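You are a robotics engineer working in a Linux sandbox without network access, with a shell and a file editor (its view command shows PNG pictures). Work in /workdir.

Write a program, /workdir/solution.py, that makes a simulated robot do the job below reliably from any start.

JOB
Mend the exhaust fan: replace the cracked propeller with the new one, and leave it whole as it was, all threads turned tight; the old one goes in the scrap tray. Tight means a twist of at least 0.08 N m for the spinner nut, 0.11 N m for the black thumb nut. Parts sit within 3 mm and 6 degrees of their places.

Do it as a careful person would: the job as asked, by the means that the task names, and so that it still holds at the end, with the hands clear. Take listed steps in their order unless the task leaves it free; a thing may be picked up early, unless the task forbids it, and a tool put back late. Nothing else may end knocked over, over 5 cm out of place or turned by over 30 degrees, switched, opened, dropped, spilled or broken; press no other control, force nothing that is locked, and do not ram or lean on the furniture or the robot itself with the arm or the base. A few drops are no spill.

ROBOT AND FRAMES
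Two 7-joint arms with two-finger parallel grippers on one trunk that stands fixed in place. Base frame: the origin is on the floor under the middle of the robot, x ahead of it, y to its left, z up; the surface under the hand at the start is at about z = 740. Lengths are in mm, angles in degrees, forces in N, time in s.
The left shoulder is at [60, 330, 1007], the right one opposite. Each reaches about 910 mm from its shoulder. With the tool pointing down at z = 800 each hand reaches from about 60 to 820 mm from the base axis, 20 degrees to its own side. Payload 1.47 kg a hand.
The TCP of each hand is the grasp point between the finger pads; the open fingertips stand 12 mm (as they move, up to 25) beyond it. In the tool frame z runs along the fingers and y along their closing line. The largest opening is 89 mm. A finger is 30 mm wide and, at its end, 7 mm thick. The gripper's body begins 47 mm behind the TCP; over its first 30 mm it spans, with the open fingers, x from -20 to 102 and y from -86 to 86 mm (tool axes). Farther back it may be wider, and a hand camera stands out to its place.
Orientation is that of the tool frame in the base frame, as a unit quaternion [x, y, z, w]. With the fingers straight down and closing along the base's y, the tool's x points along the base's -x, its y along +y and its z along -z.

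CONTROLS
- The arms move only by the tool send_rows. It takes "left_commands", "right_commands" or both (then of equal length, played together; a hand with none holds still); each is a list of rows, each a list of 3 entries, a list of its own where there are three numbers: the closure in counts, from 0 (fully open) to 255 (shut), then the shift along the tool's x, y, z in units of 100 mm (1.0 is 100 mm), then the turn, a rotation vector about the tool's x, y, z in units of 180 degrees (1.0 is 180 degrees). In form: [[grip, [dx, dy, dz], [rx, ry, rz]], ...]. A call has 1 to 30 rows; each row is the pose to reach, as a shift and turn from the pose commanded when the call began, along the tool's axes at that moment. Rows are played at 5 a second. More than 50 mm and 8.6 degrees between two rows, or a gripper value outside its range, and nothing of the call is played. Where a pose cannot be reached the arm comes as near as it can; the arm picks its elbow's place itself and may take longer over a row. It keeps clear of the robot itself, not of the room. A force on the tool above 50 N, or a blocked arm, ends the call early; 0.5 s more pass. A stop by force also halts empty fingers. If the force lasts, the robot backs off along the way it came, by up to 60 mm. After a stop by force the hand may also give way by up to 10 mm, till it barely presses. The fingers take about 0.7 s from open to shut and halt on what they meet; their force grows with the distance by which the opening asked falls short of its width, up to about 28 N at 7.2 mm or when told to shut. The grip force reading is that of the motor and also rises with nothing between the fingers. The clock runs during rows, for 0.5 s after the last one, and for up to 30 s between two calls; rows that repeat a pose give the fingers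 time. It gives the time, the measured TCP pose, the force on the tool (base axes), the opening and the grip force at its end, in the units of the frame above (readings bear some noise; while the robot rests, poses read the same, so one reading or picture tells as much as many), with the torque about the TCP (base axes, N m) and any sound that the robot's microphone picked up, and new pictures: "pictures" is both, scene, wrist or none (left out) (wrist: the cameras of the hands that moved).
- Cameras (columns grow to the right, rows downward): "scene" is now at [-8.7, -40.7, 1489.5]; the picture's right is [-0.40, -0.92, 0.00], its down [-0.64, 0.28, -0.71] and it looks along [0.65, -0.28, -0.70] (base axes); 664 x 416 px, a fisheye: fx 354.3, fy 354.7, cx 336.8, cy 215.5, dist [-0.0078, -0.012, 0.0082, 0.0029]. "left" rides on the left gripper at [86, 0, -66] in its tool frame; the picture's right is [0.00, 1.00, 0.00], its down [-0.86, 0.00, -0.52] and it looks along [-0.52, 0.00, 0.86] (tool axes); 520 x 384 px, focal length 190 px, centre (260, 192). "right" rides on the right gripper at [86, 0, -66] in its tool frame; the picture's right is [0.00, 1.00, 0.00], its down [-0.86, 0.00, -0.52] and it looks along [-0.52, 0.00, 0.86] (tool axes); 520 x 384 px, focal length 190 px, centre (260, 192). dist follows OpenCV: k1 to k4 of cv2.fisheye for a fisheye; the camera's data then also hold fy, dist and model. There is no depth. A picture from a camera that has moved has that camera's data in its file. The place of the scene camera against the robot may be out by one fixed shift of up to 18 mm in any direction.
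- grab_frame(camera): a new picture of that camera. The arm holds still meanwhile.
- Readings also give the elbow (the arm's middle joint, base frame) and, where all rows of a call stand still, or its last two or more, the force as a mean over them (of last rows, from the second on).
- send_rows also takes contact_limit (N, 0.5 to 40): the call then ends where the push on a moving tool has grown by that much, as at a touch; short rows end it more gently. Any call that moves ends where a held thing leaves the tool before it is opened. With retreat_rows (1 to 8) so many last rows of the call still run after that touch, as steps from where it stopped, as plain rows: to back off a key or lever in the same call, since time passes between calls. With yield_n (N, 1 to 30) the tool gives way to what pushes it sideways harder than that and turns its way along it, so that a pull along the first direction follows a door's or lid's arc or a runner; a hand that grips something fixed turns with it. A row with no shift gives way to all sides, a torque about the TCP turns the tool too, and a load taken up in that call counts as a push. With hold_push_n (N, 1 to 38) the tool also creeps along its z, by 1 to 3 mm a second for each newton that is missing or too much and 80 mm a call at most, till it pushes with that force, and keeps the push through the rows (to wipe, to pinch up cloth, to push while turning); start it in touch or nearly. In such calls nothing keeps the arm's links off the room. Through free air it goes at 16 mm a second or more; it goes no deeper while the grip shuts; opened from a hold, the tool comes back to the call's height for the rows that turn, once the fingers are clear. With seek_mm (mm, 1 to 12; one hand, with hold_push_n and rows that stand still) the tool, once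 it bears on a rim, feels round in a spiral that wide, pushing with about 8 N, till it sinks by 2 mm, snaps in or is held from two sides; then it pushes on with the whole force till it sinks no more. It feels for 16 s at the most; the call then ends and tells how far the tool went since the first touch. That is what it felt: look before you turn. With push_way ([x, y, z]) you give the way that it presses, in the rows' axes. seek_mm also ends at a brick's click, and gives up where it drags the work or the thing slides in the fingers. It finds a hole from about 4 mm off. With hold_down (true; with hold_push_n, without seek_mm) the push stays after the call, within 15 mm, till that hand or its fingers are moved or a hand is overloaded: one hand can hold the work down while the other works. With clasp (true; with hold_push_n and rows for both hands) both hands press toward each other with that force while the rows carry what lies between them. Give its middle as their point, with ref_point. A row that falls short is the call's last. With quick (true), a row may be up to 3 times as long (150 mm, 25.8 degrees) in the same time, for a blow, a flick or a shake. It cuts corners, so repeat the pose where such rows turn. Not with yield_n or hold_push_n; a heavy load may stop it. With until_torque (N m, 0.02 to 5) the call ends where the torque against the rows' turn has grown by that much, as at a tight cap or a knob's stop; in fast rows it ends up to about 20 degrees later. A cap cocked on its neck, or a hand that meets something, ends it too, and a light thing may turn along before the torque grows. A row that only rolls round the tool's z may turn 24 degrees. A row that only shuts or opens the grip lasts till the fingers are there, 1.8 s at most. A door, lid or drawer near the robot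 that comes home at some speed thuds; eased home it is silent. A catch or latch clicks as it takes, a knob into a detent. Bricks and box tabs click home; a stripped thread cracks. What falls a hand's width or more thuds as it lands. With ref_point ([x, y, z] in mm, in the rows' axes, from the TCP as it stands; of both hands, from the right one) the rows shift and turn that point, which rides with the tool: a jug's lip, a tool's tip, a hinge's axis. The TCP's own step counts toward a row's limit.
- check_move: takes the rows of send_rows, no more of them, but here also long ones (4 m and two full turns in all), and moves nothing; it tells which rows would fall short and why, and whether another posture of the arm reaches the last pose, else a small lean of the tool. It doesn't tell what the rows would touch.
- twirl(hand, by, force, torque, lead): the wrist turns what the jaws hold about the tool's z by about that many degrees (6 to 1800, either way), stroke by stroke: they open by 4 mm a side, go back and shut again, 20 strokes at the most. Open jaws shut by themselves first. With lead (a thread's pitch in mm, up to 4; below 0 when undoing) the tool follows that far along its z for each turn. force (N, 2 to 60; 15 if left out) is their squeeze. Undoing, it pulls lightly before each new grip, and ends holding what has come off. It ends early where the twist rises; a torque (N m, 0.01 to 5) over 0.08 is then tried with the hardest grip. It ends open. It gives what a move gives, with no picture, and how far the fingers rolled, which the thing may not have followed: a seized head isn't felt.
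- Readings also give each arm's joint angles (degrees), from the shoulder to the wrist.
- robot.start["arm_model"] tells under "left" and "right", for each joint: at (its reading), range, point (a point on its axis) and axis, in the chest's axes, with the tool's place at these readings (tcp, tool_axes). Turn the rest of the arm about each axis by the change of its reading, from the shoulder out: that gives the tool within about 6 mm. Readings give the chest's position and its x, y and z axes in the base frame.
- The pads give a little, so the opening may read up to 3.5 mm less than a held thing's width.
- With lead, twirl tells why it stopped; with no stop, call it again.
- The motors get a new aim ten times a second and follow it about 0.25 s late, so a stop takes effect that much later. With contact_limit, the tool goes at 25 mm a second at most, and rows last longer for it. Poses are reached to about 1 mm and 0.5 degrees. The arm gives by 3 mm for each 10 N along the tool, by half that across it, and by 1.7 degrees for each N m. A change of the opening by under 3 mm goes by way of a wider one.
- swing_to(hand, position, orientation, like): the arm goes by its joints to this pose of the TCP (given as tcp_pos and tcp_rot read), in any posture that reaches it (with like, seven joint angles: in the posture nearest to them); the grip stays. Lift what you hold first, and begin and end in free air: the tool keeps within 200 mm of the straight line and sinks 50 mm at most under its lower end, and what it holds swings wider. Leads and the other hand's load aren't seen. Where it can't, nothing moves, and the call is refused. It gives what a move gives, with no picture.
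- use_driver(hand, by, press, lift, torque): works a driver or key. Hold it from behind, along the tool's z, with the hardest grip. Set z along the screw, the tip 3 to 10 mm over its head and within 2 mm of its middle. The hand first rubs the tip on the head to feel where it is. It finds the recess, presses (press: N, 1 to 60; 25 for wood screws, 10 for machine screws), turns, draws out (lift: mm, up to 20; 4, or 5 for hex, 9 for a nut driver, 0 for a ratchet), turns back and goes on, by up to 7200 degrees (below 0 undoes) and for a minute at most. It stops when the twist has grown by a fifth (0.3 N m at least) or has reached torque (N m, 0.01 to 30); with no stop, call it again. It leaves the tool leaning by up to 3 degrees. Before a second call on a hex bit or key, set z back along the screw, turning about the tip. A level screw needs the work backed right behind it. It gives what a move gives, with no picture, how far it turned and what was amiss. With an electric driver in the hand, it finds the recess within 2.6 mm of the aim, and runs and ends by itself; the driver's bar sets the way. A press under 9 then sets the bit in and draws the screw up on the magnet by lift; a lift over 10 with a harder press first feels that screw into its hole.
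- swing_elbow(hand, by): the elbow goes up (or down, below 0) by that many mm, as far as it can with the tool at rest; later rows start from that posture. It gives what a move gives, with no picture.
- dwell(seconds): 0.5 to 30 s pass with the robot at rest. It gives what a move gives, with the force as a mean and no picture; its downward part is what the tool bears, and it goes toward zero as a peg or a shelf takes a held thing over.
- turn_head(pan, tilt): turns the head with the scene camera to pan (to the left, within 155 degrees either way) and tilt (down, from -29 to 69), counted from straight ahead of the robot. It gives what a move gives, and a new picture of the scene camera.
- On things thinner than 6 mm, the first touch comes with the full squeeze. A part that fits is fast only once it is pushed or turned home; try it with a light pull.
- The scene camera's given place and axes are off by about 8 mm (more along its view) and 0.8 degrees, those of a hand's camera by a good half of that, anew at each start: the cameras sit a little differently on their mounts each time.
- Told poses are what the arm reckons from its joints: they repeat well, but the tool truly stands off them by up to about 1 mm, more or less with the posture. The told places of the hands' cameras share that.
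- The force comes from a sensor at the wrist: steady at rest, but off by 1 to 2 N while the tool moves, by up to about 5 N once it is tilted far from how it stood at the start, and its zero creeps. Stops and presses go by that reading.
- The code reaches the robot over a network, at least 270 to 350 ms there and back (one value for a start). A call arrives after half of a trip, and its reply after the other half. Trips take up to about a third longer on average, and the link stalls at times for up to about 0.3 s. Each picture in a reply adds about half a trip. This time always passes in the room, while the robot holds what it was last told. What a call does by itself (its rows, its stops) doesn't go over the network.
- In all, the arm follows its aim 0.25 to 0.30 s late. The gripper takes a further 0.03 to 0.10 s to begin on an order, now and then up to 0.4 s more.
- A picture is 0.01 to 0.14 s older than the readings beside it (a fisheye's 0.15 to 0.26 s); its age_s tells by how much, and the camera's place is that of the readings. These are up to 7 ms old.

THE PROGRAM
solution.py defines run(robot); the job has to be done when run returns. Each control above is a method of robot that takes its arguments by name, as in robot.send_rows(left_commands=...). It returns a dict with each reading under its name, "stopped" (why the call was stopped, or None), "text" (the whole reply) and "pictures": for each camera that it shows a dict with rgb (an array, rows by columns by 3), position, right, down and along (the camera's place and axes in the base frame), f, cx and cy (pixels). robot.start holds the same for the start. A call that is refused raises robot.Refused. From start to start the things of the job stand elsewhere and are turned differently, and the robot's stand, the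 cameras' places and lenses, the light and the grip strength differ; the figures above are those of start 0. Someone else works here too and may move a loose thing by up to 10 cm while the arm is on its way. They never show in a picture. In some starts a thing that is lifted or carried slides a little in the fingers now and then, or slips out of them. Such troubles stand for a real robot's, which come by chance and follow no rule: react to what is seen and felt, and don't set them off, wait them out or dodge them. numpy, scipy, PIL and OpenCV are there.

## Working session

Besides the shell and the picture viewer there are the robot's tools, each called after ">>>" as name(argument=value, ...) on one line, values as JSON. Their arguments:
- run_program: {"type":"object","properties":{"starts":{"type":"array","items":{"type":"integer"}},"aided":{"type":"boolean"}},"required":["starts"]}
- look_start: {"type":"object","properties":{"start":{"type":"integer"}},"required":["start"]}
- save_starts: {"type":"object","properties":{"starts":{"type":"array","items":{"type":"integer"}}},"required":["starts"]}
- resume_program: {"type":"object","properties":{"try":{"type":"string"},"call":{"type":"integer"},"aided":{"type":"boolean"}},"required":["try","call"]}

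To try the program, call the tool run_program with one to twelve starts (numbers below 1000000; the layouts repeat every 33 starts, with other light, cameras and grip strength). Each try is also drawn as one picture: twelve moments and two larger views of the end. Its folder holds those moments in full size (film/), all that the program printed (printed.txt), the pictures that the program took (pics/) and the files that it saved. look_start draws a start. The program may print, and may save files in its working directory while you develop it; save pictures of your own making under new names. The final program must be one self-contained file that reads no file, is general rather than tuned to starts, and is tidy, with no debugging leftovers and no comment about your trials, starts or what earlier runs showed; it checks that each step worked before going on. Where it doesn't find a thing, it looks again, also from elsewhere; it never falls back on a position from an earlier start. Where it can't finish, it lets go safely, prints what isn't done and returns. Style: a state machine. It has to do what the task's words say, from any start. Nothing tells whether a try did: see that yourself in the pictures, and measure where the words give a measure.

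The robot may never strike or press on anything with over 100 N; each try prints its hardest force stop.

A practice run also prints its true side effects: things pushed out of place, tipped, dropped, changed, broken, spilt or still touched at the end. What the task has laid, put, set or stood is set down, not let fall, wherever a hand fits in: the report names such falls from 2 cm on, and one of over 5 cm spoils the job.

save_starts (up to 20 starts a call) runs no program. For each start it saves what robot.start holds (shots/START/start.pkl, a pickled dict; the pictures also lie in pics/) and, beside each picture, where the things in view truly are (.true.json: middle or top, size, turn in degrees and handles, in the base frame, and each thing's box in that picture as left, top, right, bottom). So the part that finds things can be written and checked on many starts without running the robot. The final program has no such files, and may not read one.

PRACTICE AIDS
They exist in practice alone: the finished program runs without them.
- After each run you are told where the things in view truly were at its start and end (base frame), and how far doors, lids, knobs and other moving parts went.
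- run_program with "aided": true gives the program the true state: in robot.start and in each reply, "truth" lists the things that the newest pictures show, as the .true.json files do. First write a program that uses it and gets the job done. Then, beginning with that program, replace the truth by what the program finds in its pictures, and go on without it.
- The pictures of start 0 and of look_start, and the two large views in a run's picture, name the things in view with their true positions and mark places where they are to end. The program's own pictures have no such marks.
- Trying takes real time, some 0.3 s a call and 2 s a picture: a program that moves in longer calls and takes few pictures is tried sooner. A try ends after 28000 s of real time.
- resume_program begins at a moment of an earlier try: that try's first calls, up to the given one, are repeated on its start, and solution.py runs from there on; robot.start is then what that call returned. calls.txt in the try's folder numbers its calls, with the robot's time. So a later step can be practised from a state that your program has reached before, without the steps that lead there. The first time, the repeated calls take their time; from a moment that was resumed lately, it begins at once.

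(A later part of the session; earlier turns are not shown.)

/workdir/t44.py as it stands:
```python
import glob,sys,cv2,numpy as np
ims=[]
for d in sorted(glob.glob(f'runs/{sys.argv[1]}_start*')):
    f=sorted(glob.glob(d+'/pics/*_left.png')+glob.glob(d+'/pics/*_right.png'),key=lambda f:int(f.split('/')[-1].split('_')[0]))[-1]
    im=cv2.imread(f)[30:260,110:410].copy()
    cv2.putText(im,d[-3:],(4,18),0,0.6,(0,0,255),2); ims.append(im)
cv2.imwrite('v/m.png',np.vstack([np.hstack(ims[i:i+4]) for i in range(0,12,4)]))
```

View /workdir/v/m.png

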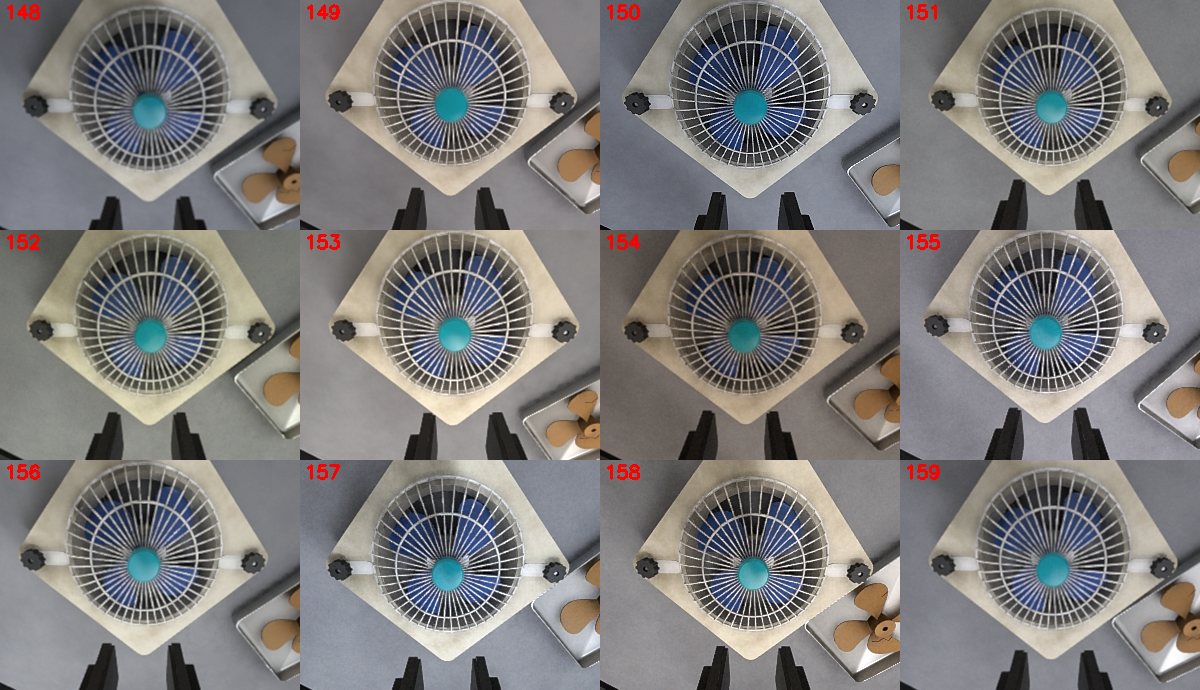

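>>> run_program(starts=[160,161,162,163,164,165,166,167,168,169,170,171])

```text
start 160: the program ran to its end; ended at 1267 s after 412 calls; force stops 0; side effects: none; picture: runs/032_start160/film.png
truly, at the start (base frame, mm): new propeller middle [507.0, -305.0, 753.0], turned 113.0 degrees; small wire guard middle [600.0, -10.0, 817.0], turned -90.0 degrees; spinner nut middle [600.0, -10.0, 801.0], turned -90.0 degrees; black thumb nut middle [514.0, 76.0, 810.0], turned -90.0 degrees; black thumb nut middle [686.0, -96.0, 810.0], turned -90.0 degrees; cracked propeller middle [600.0, -10.0, 780.0], turned -90.0 degrees; scrap top [728.0, -255.0, 744.0], turned -89.0 degrees; exhaust fan middle [600.0, -10.0, 776.0], turned -90.0 degrees
truly, at the end (base frame, mm): new propeller middle [599.0, -9.0, 780.0], turned -179.0 degrees; small wire guard middle [599.0, -9.0, 817.0], turned -91.0 degrees; spinner nut middle [599.0, -9.0, 801.0], turned 133.0 degrees; black thumb nut middle [513.0, 77.0, 810.0], turned 91.0 degrees; black thumb nut middle [684.0, -96.0, 810.0], turned 11.0 degrees; cracked propeller middle [729.0, -254.0, 757.0], turned -115.0 degrees; scrap top [728.0, -255.0, 744.0], turned -89.0 degrees; red cross screwdriver middle [450.0, -634.0, 811.0], turned -90.0 degrees; tool block middle [450.0, -635.0, 763.0], turned -90.0 degrees; yellow t-shirt middle [686.0, 400.0, 742.0], its own corners (two of the hem, then the upper outer ends) [[443.0, 550.0, 742.0], [467.0, 218.0, 742.0], [818.0, 157.0, 743.0], [783.0, 660.0, 743.0]], the middle of its top edge [889.0, 415.0, 742.0], 100% lying open; worm gear middle [540.0, -690.0, 745.0], turned -92.0 degrees; parts block middle [450.0, -765.0, 750.0], turned -90.0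 degrees
Setback, trying to undo the thumb nuts: the thumb nut has left the fingers
Setback, trying to tighten the thumb nuts: the thumb nut has left the fingers
Setback, trying to tighten the thumb nuts: the thumb nut slides over its stud, so it is upside down
Setback, trying to tighten the thumb nuts: the thumb nut has shifted in the fingers
Setback, trying to tighten the thumb nuts: the thumb nut slides over its stud, so it is upside down
The fan is mended.

start 161: the program ran to its end; ended at 890 s after 283 calls; force stops 0; side effects: none; picture: runs/032_start161/film.png
truly, at the start (base frame, mm): new propeller middle [373.0, -79.0, 753.0], turned 128.0 degrees; small wire guard middle [600.0, 40.0, 817.0], turned -90.0 degrees; spinner nut middle [600.0, 40.0, 801.0], turned -90.0 degrees; black thumb nut middle [514.0, 126.0, 810.0], turned -90.0 degrees; black thumb nut middle [686.0, -46.0, 810.0], turned -90.0 degrees; cracked propeller middle [600.0, 40.0, 780.0], turned -90.0 degrees; scrap top [715.0, -225.0, 744.0], turned -92.0 degrees; exhaust fan middle [600.0, 40.0, 776.0], turned -90.0 degrees
truly, at the end (base frame, mm): new propeller middle [599.0, 41.0, 780.0], turned 91.0 degrees; small wire guard middle [599.0, 40.0, 817.0], turned -89.0 degrees; black thumb nut middle [511.0, 126.0, 810.0], turned 82.0 degrees; black thumb nut middle [686.0, -44.0, 810.0], turned 94.0 degrees; cracked propeller middle [716.0, -225.0, 757.0], turned -115.0 degrees; scrap top [715.0, -225.0, 744.0], turned -92.0 degrees; red cross screwdriver middle [450.0, -584.0, 811.0], turned -90.0 degrees; tool block middle [450.0, -585.0, 763.0], turned -90.0 degrees; pinion spindle middle [450.0, -680.0, 779.0], turned -90.0 degrees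; worm gear middle [540.0, -640.0, 745.0], turned -92.0 degrees; yellow t-shirt middle [686.0, 450.0, 742.0], its own corners (two of the hem, then the upper outer ends) [[443.0, 600.0, 742.0], [467.0, 268.0, 742.0], [818.0, 207.0, 743.0], [783.0, 710.0, 743.0]], the middle of its top edge [889.0, 465.0, 742.0], 100% lying open; parts block middle [450.0, -715.0, 750.0], turned -90.0 degrees; large spur gear middle [450.0, -740.0, 774.0], turned -90.0 degrees; worm shaft middle [640.0, -641.0, 759.0], turned -90.0 degrees; shaft rest middle [640.0, -640.0, 750.0], turned -90.0 degrees
The fan is mended.

start 162: the program ran to its end; ended at 1075 s after 350 calls; force stops 0; side effects: none; picture: runs/032_start162/film.png
truly, at the start (base frame, mm): new propeller middle [401.0, -261.0, 753.0], turned 173.0 degrees; small wire guard middle [600.0, -10.0, 817.0], turned -90.0 degrees; spinner nut middle [600.0, -10.0, 801.0], turned -90.0 degrees; black thumb nut middle [514.0, 76.0, 810.0], turned -90.0 degrees; black thumb nut middle [686.0, -96.0, 810.0], turned -90.0 degrees; cracked propeller middle [600.0, -10.0, 780.0], turned -90.0 degrees; scrap top [665.0, -267.0, 744.0], turned -114.0 degrees; exhaust fan middle [600.0, -10.0, 776.0], turned -90.0 degrees; scrap tray middle [665.0, -267.0, 752.0], turned -114.0 degrees
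truly, at the end (base frame, mm): new propeller middle [596.0, -13.0, 780.0], turned -178.0 degrees; small wire guard middle [597.0, -12.0, 817.0], turned -90.0 degrees; black thumb nut middle [510.0, 73.0, 810.0], turned 82.0 degrees; cracked propeller middle [665.0, -266.0, 757.0], turned -115.0 degrees; scrap top [665.0, -267.0, 744.0], turned -114.0 degrees; red cross screwdriver middle [450.0, -634.0, 811.0], turned -90.0 degrees; tool block middle [450.0, -635.0, 763.0], turned -90.0 degrees; yellow t-shirt middle [686.0, 401.0, 742.0], its own corners (two of the hem, then the upper outer ends) [[443.0, 551.0, 742.0], [467.0, 218.0, 742.0], [818.0, 157.0, 743.0], [783.0, 661.0, 743.0]], the middle of its top edge [888.0, 415.0, 742.0], 100% lying open; scrap tray middle [665.0, -267.0, 752.0], turned -114.0 degrees; pinion spindle middle [450.0, -730.0, 779.0], turned -90.0 degrees; worm gear middle [540.0, -690.0, 745.0], turned -92.0 degrees; parts block middle [450.0, -765.0, 750.0], turned -90.0 degrees
Setback, trying to undo the thumb nuts: the thumb nut has left the fingers
Setback, trying to fit the new propeller: the new propeller does not go on
The fan is mended.

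start 163: the program ran to its end; ended at 1023 s after 326 calls; force stops 0; side effects: none; picture: runs/032_start163/film.png
truly, at the start (base frame, mm): new propeller middle [493.0, -266.0, 753.0], turned -160.0 degrees; small wire guard middle [650.0, -10.0, 817.0], turned -90.0 degrees; black thumb nut middle [564.0, 76.0, 810.0], turned -90.0 degrees; black thumb nut middle [736.0, -96.0, 810.0], turned -90.0 degrees; cracked propeller middle [650.0, -10.0, 780.0], turned -90.0 degrees; scrap top [772.0, -250.0, 744.0], turned -90.0 degrees; exhaust fan middle [650.0, -10.0, 776.0], turned -90.0 degrees
truly, at the end (base frame, mm): new propeller middle [648.0, -12.0, 780.0], turned -180.0 degrees; small wire guard middle [648.0, -11.0, 817.0], turned -91.0 degrees; black thumb nut middle [563.0, 75.0, 810.0], turned 97.0 degrees; cracked propeller middle [771.0, -249.0, 757.0], turned -112.0 degrees; scrap top [772.0, -250.0, 744.0], turned -90.0 degrees; red cross screwdriver middle [500.0, -633.0, 811.0], turned -90.0 degrees; tool block middle [500.0, -635.0, 763.0], turned -90.0 degrees; yellow t-shirt middle [736.0, 401.0, 742.0], its own corners (two of the hem, then the upper outer ends) [[493.0, 551.0, 742.0], [517.0, 218.0, 742.0], [868.0, 157.0, 743.0], [833.0, 661.0, 743.0]], the middle of its top edge [938.0, 415.0, 742.0], 100% lying open
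The fan is mended.

start 164: the program ran to its end; ended at 1148 s after 366 calls; force stops 0; side effects: none; picture: runs/032_start164/film.png
truly, at the start (base frame, mm): new propeller middle [509.0, -155.0, 753.0], turned -27.0 degrees; small wire guard middle [650.0, 90.0, 817.0], turned -90.0 degrees; spinner nut middle [650.0, 90.0, 801.0], turned -90.0 degrees; black thumb nut middle [564.0, 176.0, 810.0], turned -90.0 degrees; black thumb nut middle [736.0, 4.0, 810.0], turned -90.0 degrees; cracked propeller middle [650.0, 90.0, 780.0], turned -90.0 degrees; scrap top [759.0, -153.0, 744.0], turned -91.0 degrees; exhaust fan middle [650.0, 90.0, 776.0], turned -90.0 degrees; yellow t-shirt middle [736.0, 500.0, 742.0], its own corners (two of the hem, then the upper outer ends) [[493.0, 650.0, 742.0], [517.0, 318.0, 742.0], [868.0, 257.0, 743.0], [833.0, 760.0, 743.0]], the middle of its top edge [939.0, 515.0, 742.0], 100% lying open; scrap tray middle [759.0, -153.0, 752.0], turned -91.0 degrees
truly, at the end (base frame, mm): new propeller middle [647.0, 89.0, 780.0], turned -3.0 degrees; small wire guard middle [648.0, 89.0, 817.0], turned -90.0 degrees; black thumb nut middle [562.0, 175.0, 810.0], turned 109.0 degrees; black thumb nut middle [732.0, 2.0, 810.0], turned -114.0 degrees; cracked propeller middle [761.0, -153.0, 757.0], turned -86.0 degrees; scrap top [759.0, -153.0, 744.0], turned -91.0 degrees; red cross screwdriver middle [500.0, -534.0, 811.0], turned -90.0 degrees; tool block middle [500.0, -535.0, 763.0], turned -90.0 degrees; pinion spindle middle [500.0, -630.0, 779.0], turned -90.0 degrees; worm gear middle [590.0, -590.0, 745.0], turned -92.0 degrees; parts block middle [500.0, -665.0, 750.0], turned -90.0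 degrees; large spur gear middle [500.0, -690.0, 774.0], turned -90.0 degrees; worm shaft middle [690.0, -591.0, 759.0], turned -90.0 degrees; shaft rest middle [690.0, -590.0, 750.0], turned -90.0 degrees; yellow t-shirt middle [736.0, 500.0, 742.0], its own corners (two of the hem, then the upper outer ends) [[493.0, 650.0, 742.0], [517.0, 318.0, 742.0], [868.0, 257.0, 743.0], [833.0, 760.0, 743.0]], the middle of its top edge [939.0, 515.0, 742.0], 100% lying open
Setback, trying to lift the guard off: the guard has left the fingers
Setback, trying to put the cracked propeller in the scrap tray: the cracked propeller has left the fingers
The fan is mended.

start 165: the program ran to its end; ended at 926 s after 301 calls; force stops 0; side effects: none; picture: runs/032_start165/film.png
truly, at the start (base frame, mm): new propeller middle [419.0, -167.0, 753.0], turned -67.0 degrees; small wire guard middle [600.0, 140.0, 817.0], turned -90.0 degrees; spinner nut middle [600.0, 140.0, 801.0], turned -90.0 degrees; black thumb nut middle [514.0, 226.0, 810.0], turned -90.0 degrees; black thumb nut middle [686.0, 54.0, 810.0], turned -90.0 degrees; cracked propeller middle [600.0, 140.0, 780.0], turned -90.0 degrees; scrap top [703.0, -137.0, 744.0], turned -84.0 degrees; exhaust fan middle [600.0, 140.0, 776.0], turned -90.0 degrees; red cross screwdriver middle [450.0, -484.0, 811.0], turned -90.0 degrees; scrap tray middle [703.0, -137.0, 752.0], turned -84.0 degrees
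truly, at the end (base frame, mm): new propeller middle [597.0, 142.0, 780.0], turned -91.0 degrees; small wire guard middle [597.0, 142.0, 817.0], turned -91.0 degrees; black thumb nut middle [512.0, 230.0, 810.0], turned 93.0 degrees; black thumb nut middle [681.0, 55.0, 810.0], turned 95.0 degrees; cracked propeller middle [704.0, -137.0, 757.0], turned -117.0 degrees; scrap top [703.0, -137.0, 744.0], turned -84.0 degrees; red cross screwdriver middle [450.0, -484.0, 811.0], turned -90.0 degrees; tool block middle [450.0, -485.0, 763.0], turned -90.0 degrees; pinion spindle middle [450.0, -580.0, 779.0], turned -90.0 degrees; worm gear middle [540.0, -540.0, 745.0], turned -92.0 degrees; parts block middle [450.0, -615.0, 750.0], turned -90.0 degrees; large spur gear middle [450.0, -640.0, 774.0], turned -90.0 degrees; worm shaft middle [640.0, -540.0, 759.0], turned -90.0 degrees; shaft rest middle [640.0, -540.0, 750.0], turned -90.0 degrees; exhaust fan middle [597.0, 142.0, 776.0], turned -91.0 degrees; yellow t-shirt middle [686.0, 551.0, 742.0], its own corners (two of the hem, then the upper outer ends) [[443.0, 701.0, 742.0], [467.0, 368.0, 742.0], [818.0, 307.0, 743.0], [783.0, 811.0, 743.0]], the middle of its top edge [888.0, 565.0, 742.0], 100% lying open
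Setback, trying to fit the new propeller: the new propeller has left the fingers
The fan is mended.

start 166: the program ran to its end; ended at 1310 s after 426 calls; force stops 0; side effects: none; picture: runs/032_start166/film.png
truly, at the start (base frame, mm): new propeller middle [427.0, -68.0, 753.0], turned -156.0 degrees; small wire guard middle [650.0, 90.0, 817.0], turned -90.0 degrees; spinner nut middle [650.0, 90.0, 801.0], turned -90.0 degrees; black thumb nut middle [564.0, 176.0, 810.0], turned -90.0 degrees; black thumb nut middle [736.0, 4.0, 810.0], turned -90.0 degrees; cracked propeller middle [650.0, 90.0, 780.0], turned -90.0 degrees; scrap top [757.0, -138.0, 744.0], turned -89.0 degrees; exhaust fan middle [650.0, 90.0, 776.0], turned -90.0 degrees; scrap tray middle [757.0, -138.0, 752.0], turned -89.0 degrees; red cross screwdriver middle [500.0, -533.0, 811.0], turned -90.0 degrees
truly, at the end (base frame, mm): new propeller middle [646.0, 91.0, 780.0], turned -180.0 degrees; small wire guard middle [646.0, 92.0, 817.0], turned -90.0 degrees; black thumb nut middle [561.0, 178.0, 810.0], turned 75.0 degrees; black thumb nut middle [731.0, 4.0, 810.0], turned 80.0 degrees; cracked propeller middle [756.0, -138.0, 757.0], turned -115.0 degrees; scrap top [757.0, -138.0, 744.0], turned -89.0 degrees; red cross screwdriver middle [500.0, -533.0, 811.0], turned -90.0 degrees; tool block middle [500.0, -535.0, 763.0], turned -90.0 degrees; pinion spindle middle [500.0, -630.0, 779.0], turned -90.0 degrees; worm gear middle [590.0, -590.0, 745.0], turned -92.0 degrees; parts block middle [500.0, -665.0, 750.0], turned -90.0 degrees; large spur gear middle [500.0, -690.0, 774.0], turned -90.0 degrees; worm shaft middle [690.0, -590.0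, 759.0], turned -90.0 degrees; shaft rest middle [690.0, -590.0, 750.0], turned -90.0 degrees; yellow t-shirt middle [736.0, 501.0, 742.0], its own corners (two of the hem, then the upper outer ends) [[493.0, 651.0, 742.0], [517.0, 318.0, 742.0], [868.0, 257.0, 743.0], [833.0, 761.0, 743.0]], the middle of its top edge [938.0, 515.0, 742.0], 100% lying open
Setback, trying to tighten the thumb nuts: the thumb nut has left the fingers
Setback, trying to tighten the thumb nuts: the thumb nut has left the fingers
Setback, trying to tighten the thumb nuts: the thumb nut slides over its stud, so it is upside down
The fan is mended.

start 167: the program ran to its end; ended at 899 s after 285 calls; force stops 0; side effects: none; picture: runs/032_start167/film.png
truly, at the start (base frame, mm): new propeller middle [432.0, -251.0, 753.0], turned -135.0 degrees; small wire guard middle [600.0, 40.0, 817.0], turned -90.0 degrees; spinner nut middle [600.0, 40.0, 801.0], turned -90.0 degrees; black thumb nut middle [514.0, 126.0, 810.0], turned -90.0 degrees; black thumb nut middle [686.0, -46.0, 810.0], turned -90.0 degrees; cracked propeller middle [600.0, 40.0, 780.0], turned -90.0 degrees; scrap top [674.0, -192.0, 744.0], turned 84.0 degrees; exhaust fan middle [600.0, 40.0, 776.0], turned -90.0 degrees
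truly, at the end (base frame, mm): new propeller middle [599.0, 39.0, 780.0], turned -90.0 degrees; small wire guard middle [600.0, 40.0, 817.0], turned -90.0 degrees; black thumb nut middle [513.0, 125.0, 810.0], turned 90.0 degrees; black thumb nut middle [685.0, -47.0, 810.0], turned 95.0 degrees; cracked propeller middle [674.0, -191.0, 757.0], turned -112.0 degrees; scrap top [674.0, -192.0, 744.0], turned 84.0 degrees; red cross screwdriver middle [450.0, -584.0, 811.0], turned -90.0 degrees; tool block middle [450.0, -585.0, 763.0], turned -90.0 degrees; pinion spindle middle [450.0, -680.0, 779.0], turned -90.0 degrees; worm gear middle [540.0, -640.0, 745.0], turned -92.0 degrees; yellow t-shirt middle [686.0, 450.0, 742.0], its own corners (two of the hem, then the upper outer ends) [[443.0, 600.0, 742.0], [467.0, 268.0, 742.0], [818.0, 207.0, 743.0], [783.0, 710.0, 743.0]], the middle of its top edge [889.0, 465.0, 742.0], 100% lying open; parts block middle [450.0, -715.0, 750.0], turned -90.0 degrees; large spur gear middle [450.0, -740.0, 774.0], turned -90.0 degrees; worm shaft middle [640.0, -641.0, 759.0], turned -90.0 degrees; shaft rest middle [640.0, -640.0, 750.0], turned -90.0 degrees; scrap tray middle [674.0, -192.0, 752.0], turned 84.0 degrees
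The fan is mended.

start 168: the program ran to its end; ended at 1115 s after 363 calls; force stops 0; side effects: none; picture: runs/032_start168/film.png
truly, at the start (base frame, mm): new propeller middle [486.0, -160.0, 753.0], turned -79.0 degrees; small wire guard middle [600.0, 90.0, 817.0], turned -90.0 degrees; spinner nut middle [600.0, 90.0, 801.0], turned -90.0 degrees; black thumb nut middle [514.0, 176.0, 810.0], turned -90.0 degrees; black thumb nut middle [686.0, 4.0, 810.0], turned -90.0 degrees; cracked propeller middle [600.0, 90.0, 780.0], turned -90.0 degrees; scrap top [716.0, -206.0, 744.0], turned -94.0 degrees; exhaust fan middle [600.0, 90.0, 776.0], turned -90.0 degrees; scrap tray middle [716.0, -206.0, 752.0], turned -94.0 degrees; red cross screwdriver middle [450.0, -534.0, 811.0], turned -90.0 degrees
truly, at the end (base frame, mm): new propeller middle [597.0, 93.0, 780.0], turned -90.0 degrees; small wire guard middle [598.0, 93.0, 817.0], turned -91.0 degrees; black thumb nut middle [513.0, 180.0, 810.0], turned 126.0 degrees; black thumb nut middle [682.0, 6.0, 810.0], turned -22.0 degrees; cracked propeller middle [716.0, -206.0, 757.0], turned -118.0 degrees; scrap top [716.0, -206.0, 744.0], turned -94.0 degrees; red cross screwdriver middle [450.0, -534.0, 811.0], turned -90.0 degrees; tool block middle [450.0, -535.0, 763.0], turned -90.0 degrees; pinion spindle middle [450.0, -630.0, 779.0], turned -90.0 degrees; worm gear middle [540.0, -590.0, 745.0], turned -92.0 degrees; parts block middle [450.0, -665.0, 750.0], turned -90.0 degrees; large spur gear middle [450.0, -690.0, 774.0], turned -90.0 degrees; worm shaft middle [640.0, -590.0, 759.0], turned -90.0 degrees; yellow t-shirt middle [686.0, 501.0, 742.0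], its own corners (two of the hem, then the upper outer ends) [[443.0, 651.0, 742.0], [467.0, 318.0, 742.0], [818.0, 257.0, 743.0], [783.0, 761.0, 743.0]], the middle of its top edge [888.0, 515.0, 742.0], 100% lying open; shaft rest middle [640.0, -590.0, 750.0], turned -90.0 degrees; exhaust fan middle [597.0, 93.0, 776.0], turned -91.0 degrees
Setback, trying to fit the new propeller: the new propeller has shifted in the fingers
Setback, trying to tighten the thumb nuts: the thumb nut has left the fingers
The fan is mended.

start 169: the program ran to its end; ended at 984 s after 313 calls; force stops 0; side effects: none; picture: runs/032_start169/film.png
truly, at the start (base frame, mm): new propeller middle [418.0, -132.0, 753.0], turned -97.0 degrees; small wire guard middle [650.0, 90.0, 817.0], turned -90.0 degrees; spinner nut middle [650.0, 90.0, 801.0], turned -90.0 degrees; black thumb nut middle [564.0, 176.0, 810.0], turned -90.0 degrees; black thumb nut middle [736.0, 4.0, 810.0], turned -90.0 degrees; cracked propeller middle [650.0, 90.0, 780.0], turned -90.0 degrees; scrap top [755.0, -188.0, 744.0], turned -85.0 degrees; red cross screwdriver middle [500.0, -533.0, 811.0], turned -90.0 degrees
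truly, at the end (base frame, mm): new propeller middle [647.0, 90.0, 780.0], turned -90.0 degrees; small wire guard middle [648.0, 90.0, 817.0], turned -90.0 degrees; black thumb nut middle [561.0, 176.0, 810.0], turned 94.0 degrees; black thumb nut middle [733.0, 4.0, 810.0], turned -15.0 degrees; cracked propeller middle [754.0, -188.0, 757.0], turned -115.0 degrees; scrap top [755.0, -188.0, 744.0], turned -85.0 degrees; red cross screwdriver middle [500.0, -533.0, 811.0], turned -90.0 degrees; tool block middle [500.0, -535.0, 763.0], turned -90.0 degrees; worm gear middle [590.0, -590.0, 745.0], turned -92.0 degrees; parts block middle [500.0, -665.0, 750.0], turned -90.0 degrees; large spur gear middle [500.0, -690.0, 774.0], turned -90.0 degrees; worm shaft middle [690.0, -590.0, 759.0], turned -90.0 degrees; shaft rest middle [690.0, -590.0, 750.0], turned -90.0 degrees; yellow t-shirt middle [736.0, 501.0, 742.0], its own corners (two of the hem, then the upper outer ends) [[493.0, 651.0, 742.0], [517.0, 318.0, 742.0], [868.0, 257.0, 743.0], [833.0, 761.0, 743.0]], the middle of its top edge [938.0, 515.0, 742.0], 100% lying open
The fan is mended.

start 170: the program ran to its end; ended at 1006 s after 322 calls; force stops 0; side effects: none; picture: runs/032_start170/film.png
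truly, at the start (base frame, mm): new propeller middle [486.0, -168.0, 753.0], turned 120.0 degrees; small wire guard middle [650.0, 90.0, 817.0], turned -90.0 degrees; spinner nut middle [650.0, 90.0, 801.0], turned -90.0 degrees; black thumb nut middle [564.0, 176.0, 810.0], turned -90.0 degrees; black thumb nut middle [736.0, 4.0, 810.0], turned -90.0 degrees; cracked propeller middle [650.0, 90.0, 780.0], turned -90.0 degrees; scrap top [742.0, -210.0, 744.0], turned -93.0 degrees; exhaust fan middle [650.0, 90.0, 776.0], turned -90.0 degrees; red cross screwdriver middle [500.0, -533.0, 811.0], turned -90.0 degrees; scrap tray middle [742.0, -210.0, 752.0], turned -93.0 degrees
truly, at the end (base frame, mm): new propeller middle [647.0, 92.0, 780.0], turned 90.0 degrees; small wire guard middle [647.0, 92.0, 817.0], turned -90.0 degrees; black thumb nut middle [562.0, 179.0, 810.0], turned 94.0 degrees; black thumb nut middle [732.0, 5.0, 810.0], turned -18.0 degrees; cracked propeller middle [743.0, -209.0, 757.0], turned -116.0 degrees; scrap top [742.0, -210.0, 744.0], turned -93.0 degrees; red cross screwdriver middle [500.0, -533.0, 811.0], turned -90.0 degrees; tool block middle [500.0, -535.0, 763.0], turned -90.0 degrees; pinion spindle middle [500.0, -630.0, 779.0], turned -90.0 degrees; worm gear middle [590.0, -590.0, 745.0], turned -92.0 degrees; parts block middle [500.0, -665.0, 750.0], turned -90.0 degrees; large spur gear middle [500.0, -690.0, 774.0], turned -90.0 degrees; worm shaft middle [690.0, -590.0, 759.0], turned -90.0 degrees; shaft rest middle [690.0, -590.0, 750.0], turned -90.0 degrees; yellow t-shirt middle [736.0, 501.0, 742.0], its own corners (two of the hem, then the upper outer ends) [[493.0, 651.0, 742.0], [517.0, 318.0,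 742.0], [868.0, 257.0, 743.0], [833.0, 761.0, 743.0]], the middle of its top edge [938.0, 515.0, 742.0], 100% lying open
The fan is mended.

start 171: the program ran to its end; ended at 898 s after 294 calls; force stops 0; side effects: none; picture: runs/032_start171/film.png
truly, at the start (base frame, mm): new propeller middle [362.0, -107.0, 753.0], turned -76.0 degrees; small wire guard middle [600.0, 140.0, 817.0], turned -90.0 degrees; spinner nut middle [600.0, 140.0, 801.0], turned -90.0 degrees; black thumb nut middle [514.0, 226.0, 810.0], turned -90.0 degrees; black thumb nut middle [686.0, 54.0, 810.0], turned -90.0 degrees; cracked propeller middle [600.0, 140.0, 780.0], turned -90.0 degrees; scrap top [730.0, -131.0, 744.0], turned -90.0 degrees; exhaust fan middle [600.0, 140.0, 776.0], turned -90.0 degrees; yellow t-shirt middle [686.0, 551.0, 742.0], its own corners (two of the hem, then the upper outer ends) [[443.0, 701.0, 742.0], [467.0, 368.0, 742.0], [818.0, 307.0, 743.0], [783.0, 811.0, 743.0]], the middle of its top edge [888.0, 565.0, 742.0], 100% lying open
truly, at the end (base frame, mm): new propeller middle [596.0, 141.0, 780.0], turned -92.0 degrees; small wire guard middle [597.0, 140.0, 817.0], turned -91.0 degrees; black thumb nut middle [512.0, 228.0, 810.0], turned 90.0 degrees; black thumb nut middle [681.0, 53.0, 810.0], turned 91.0 degrees; cracked propeller middle [730.0, -131.0, 757.0], turned -115.0 degrees; scrap top [730.0, -131.0, 744.0], turned -90.0 degrees; red cross screwdriver middle [450.0, -484.0, 811.0], turned -90.0 degrees; tool block middle [450.0, -485.0, 763.0], turned -90.0 degrees; pinion spindle middle [450.0, -580.0, 779.0], turned -90.0 degrees; worm gear middle [540.0, -540.0, 745.0], turned -92.0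 degrees; parts block middle [450.0, -615.0, 750.0], turned -90.0 degrees; large spur gear middle [450.0, -640.0, 774.0], turned -90.0 degrees; worm shaft middle [640.0, -540.0, 759.0], turned -90.0 degrees; shaft rest middle [640.0, -540.0, 750.0], turned -90.0 degrees; exhaust fan middle [597.0, 140.0, 776.0], turned -91.0 degrees; lid screw middle [450.0, -730.0, 761.0], turned -90.0 degrees
The fan is mended.
```

```bash
cd /workdir && python3 t44.py 032; cmp solution.py final_v3.py && cmp solution.py runs/032_start171/solution.py && echo same
cat runs/03[12]_start*/printed.txt | grep Setback | sed -E 's/.*: the (thumb nut|spinner nut|guard|new propeller|cracked propeller) //' | sort | uniq -c; echo tries with drops: $(grep -l "left the fingers" runs/03[12]_start*/printed.txt | wc -l); grep -c "mended" runs/03[12]_start*/printed.txt | grep -c ":1"
```

```text
same
      1 does not go on
     14 has left the fingers
      2 has shifted in the fingers
      3 slides over its stud, so it is upside down
tries with drops: 10
24
```

View /workdir/v/m.png

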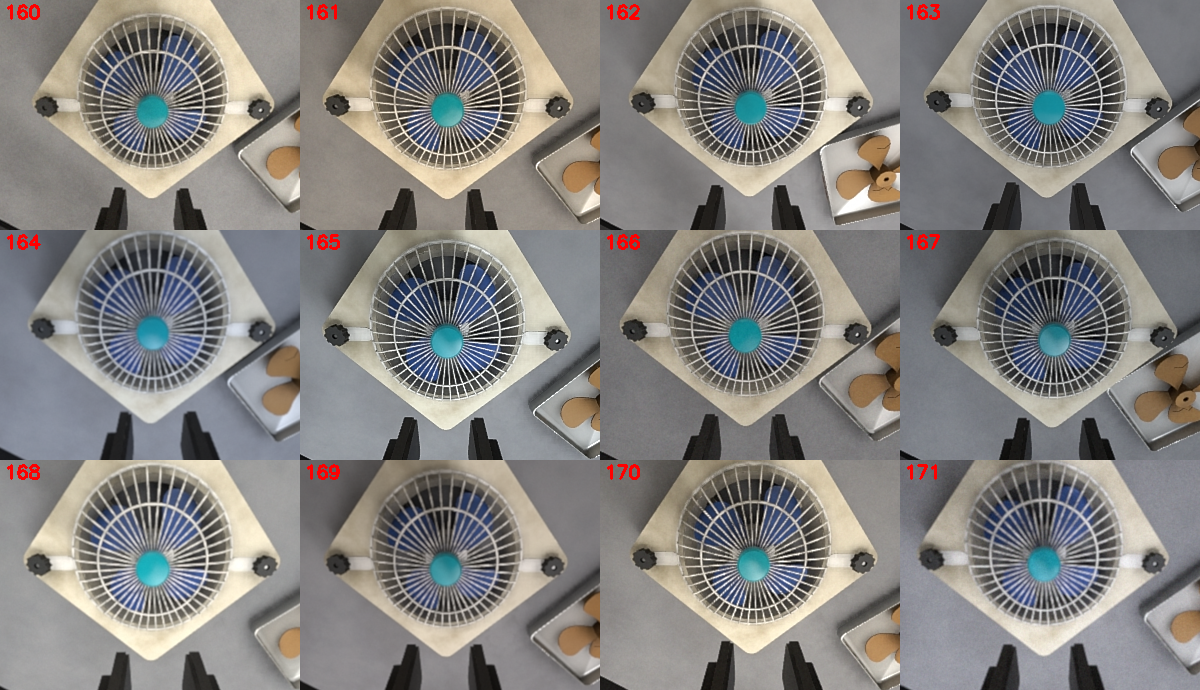

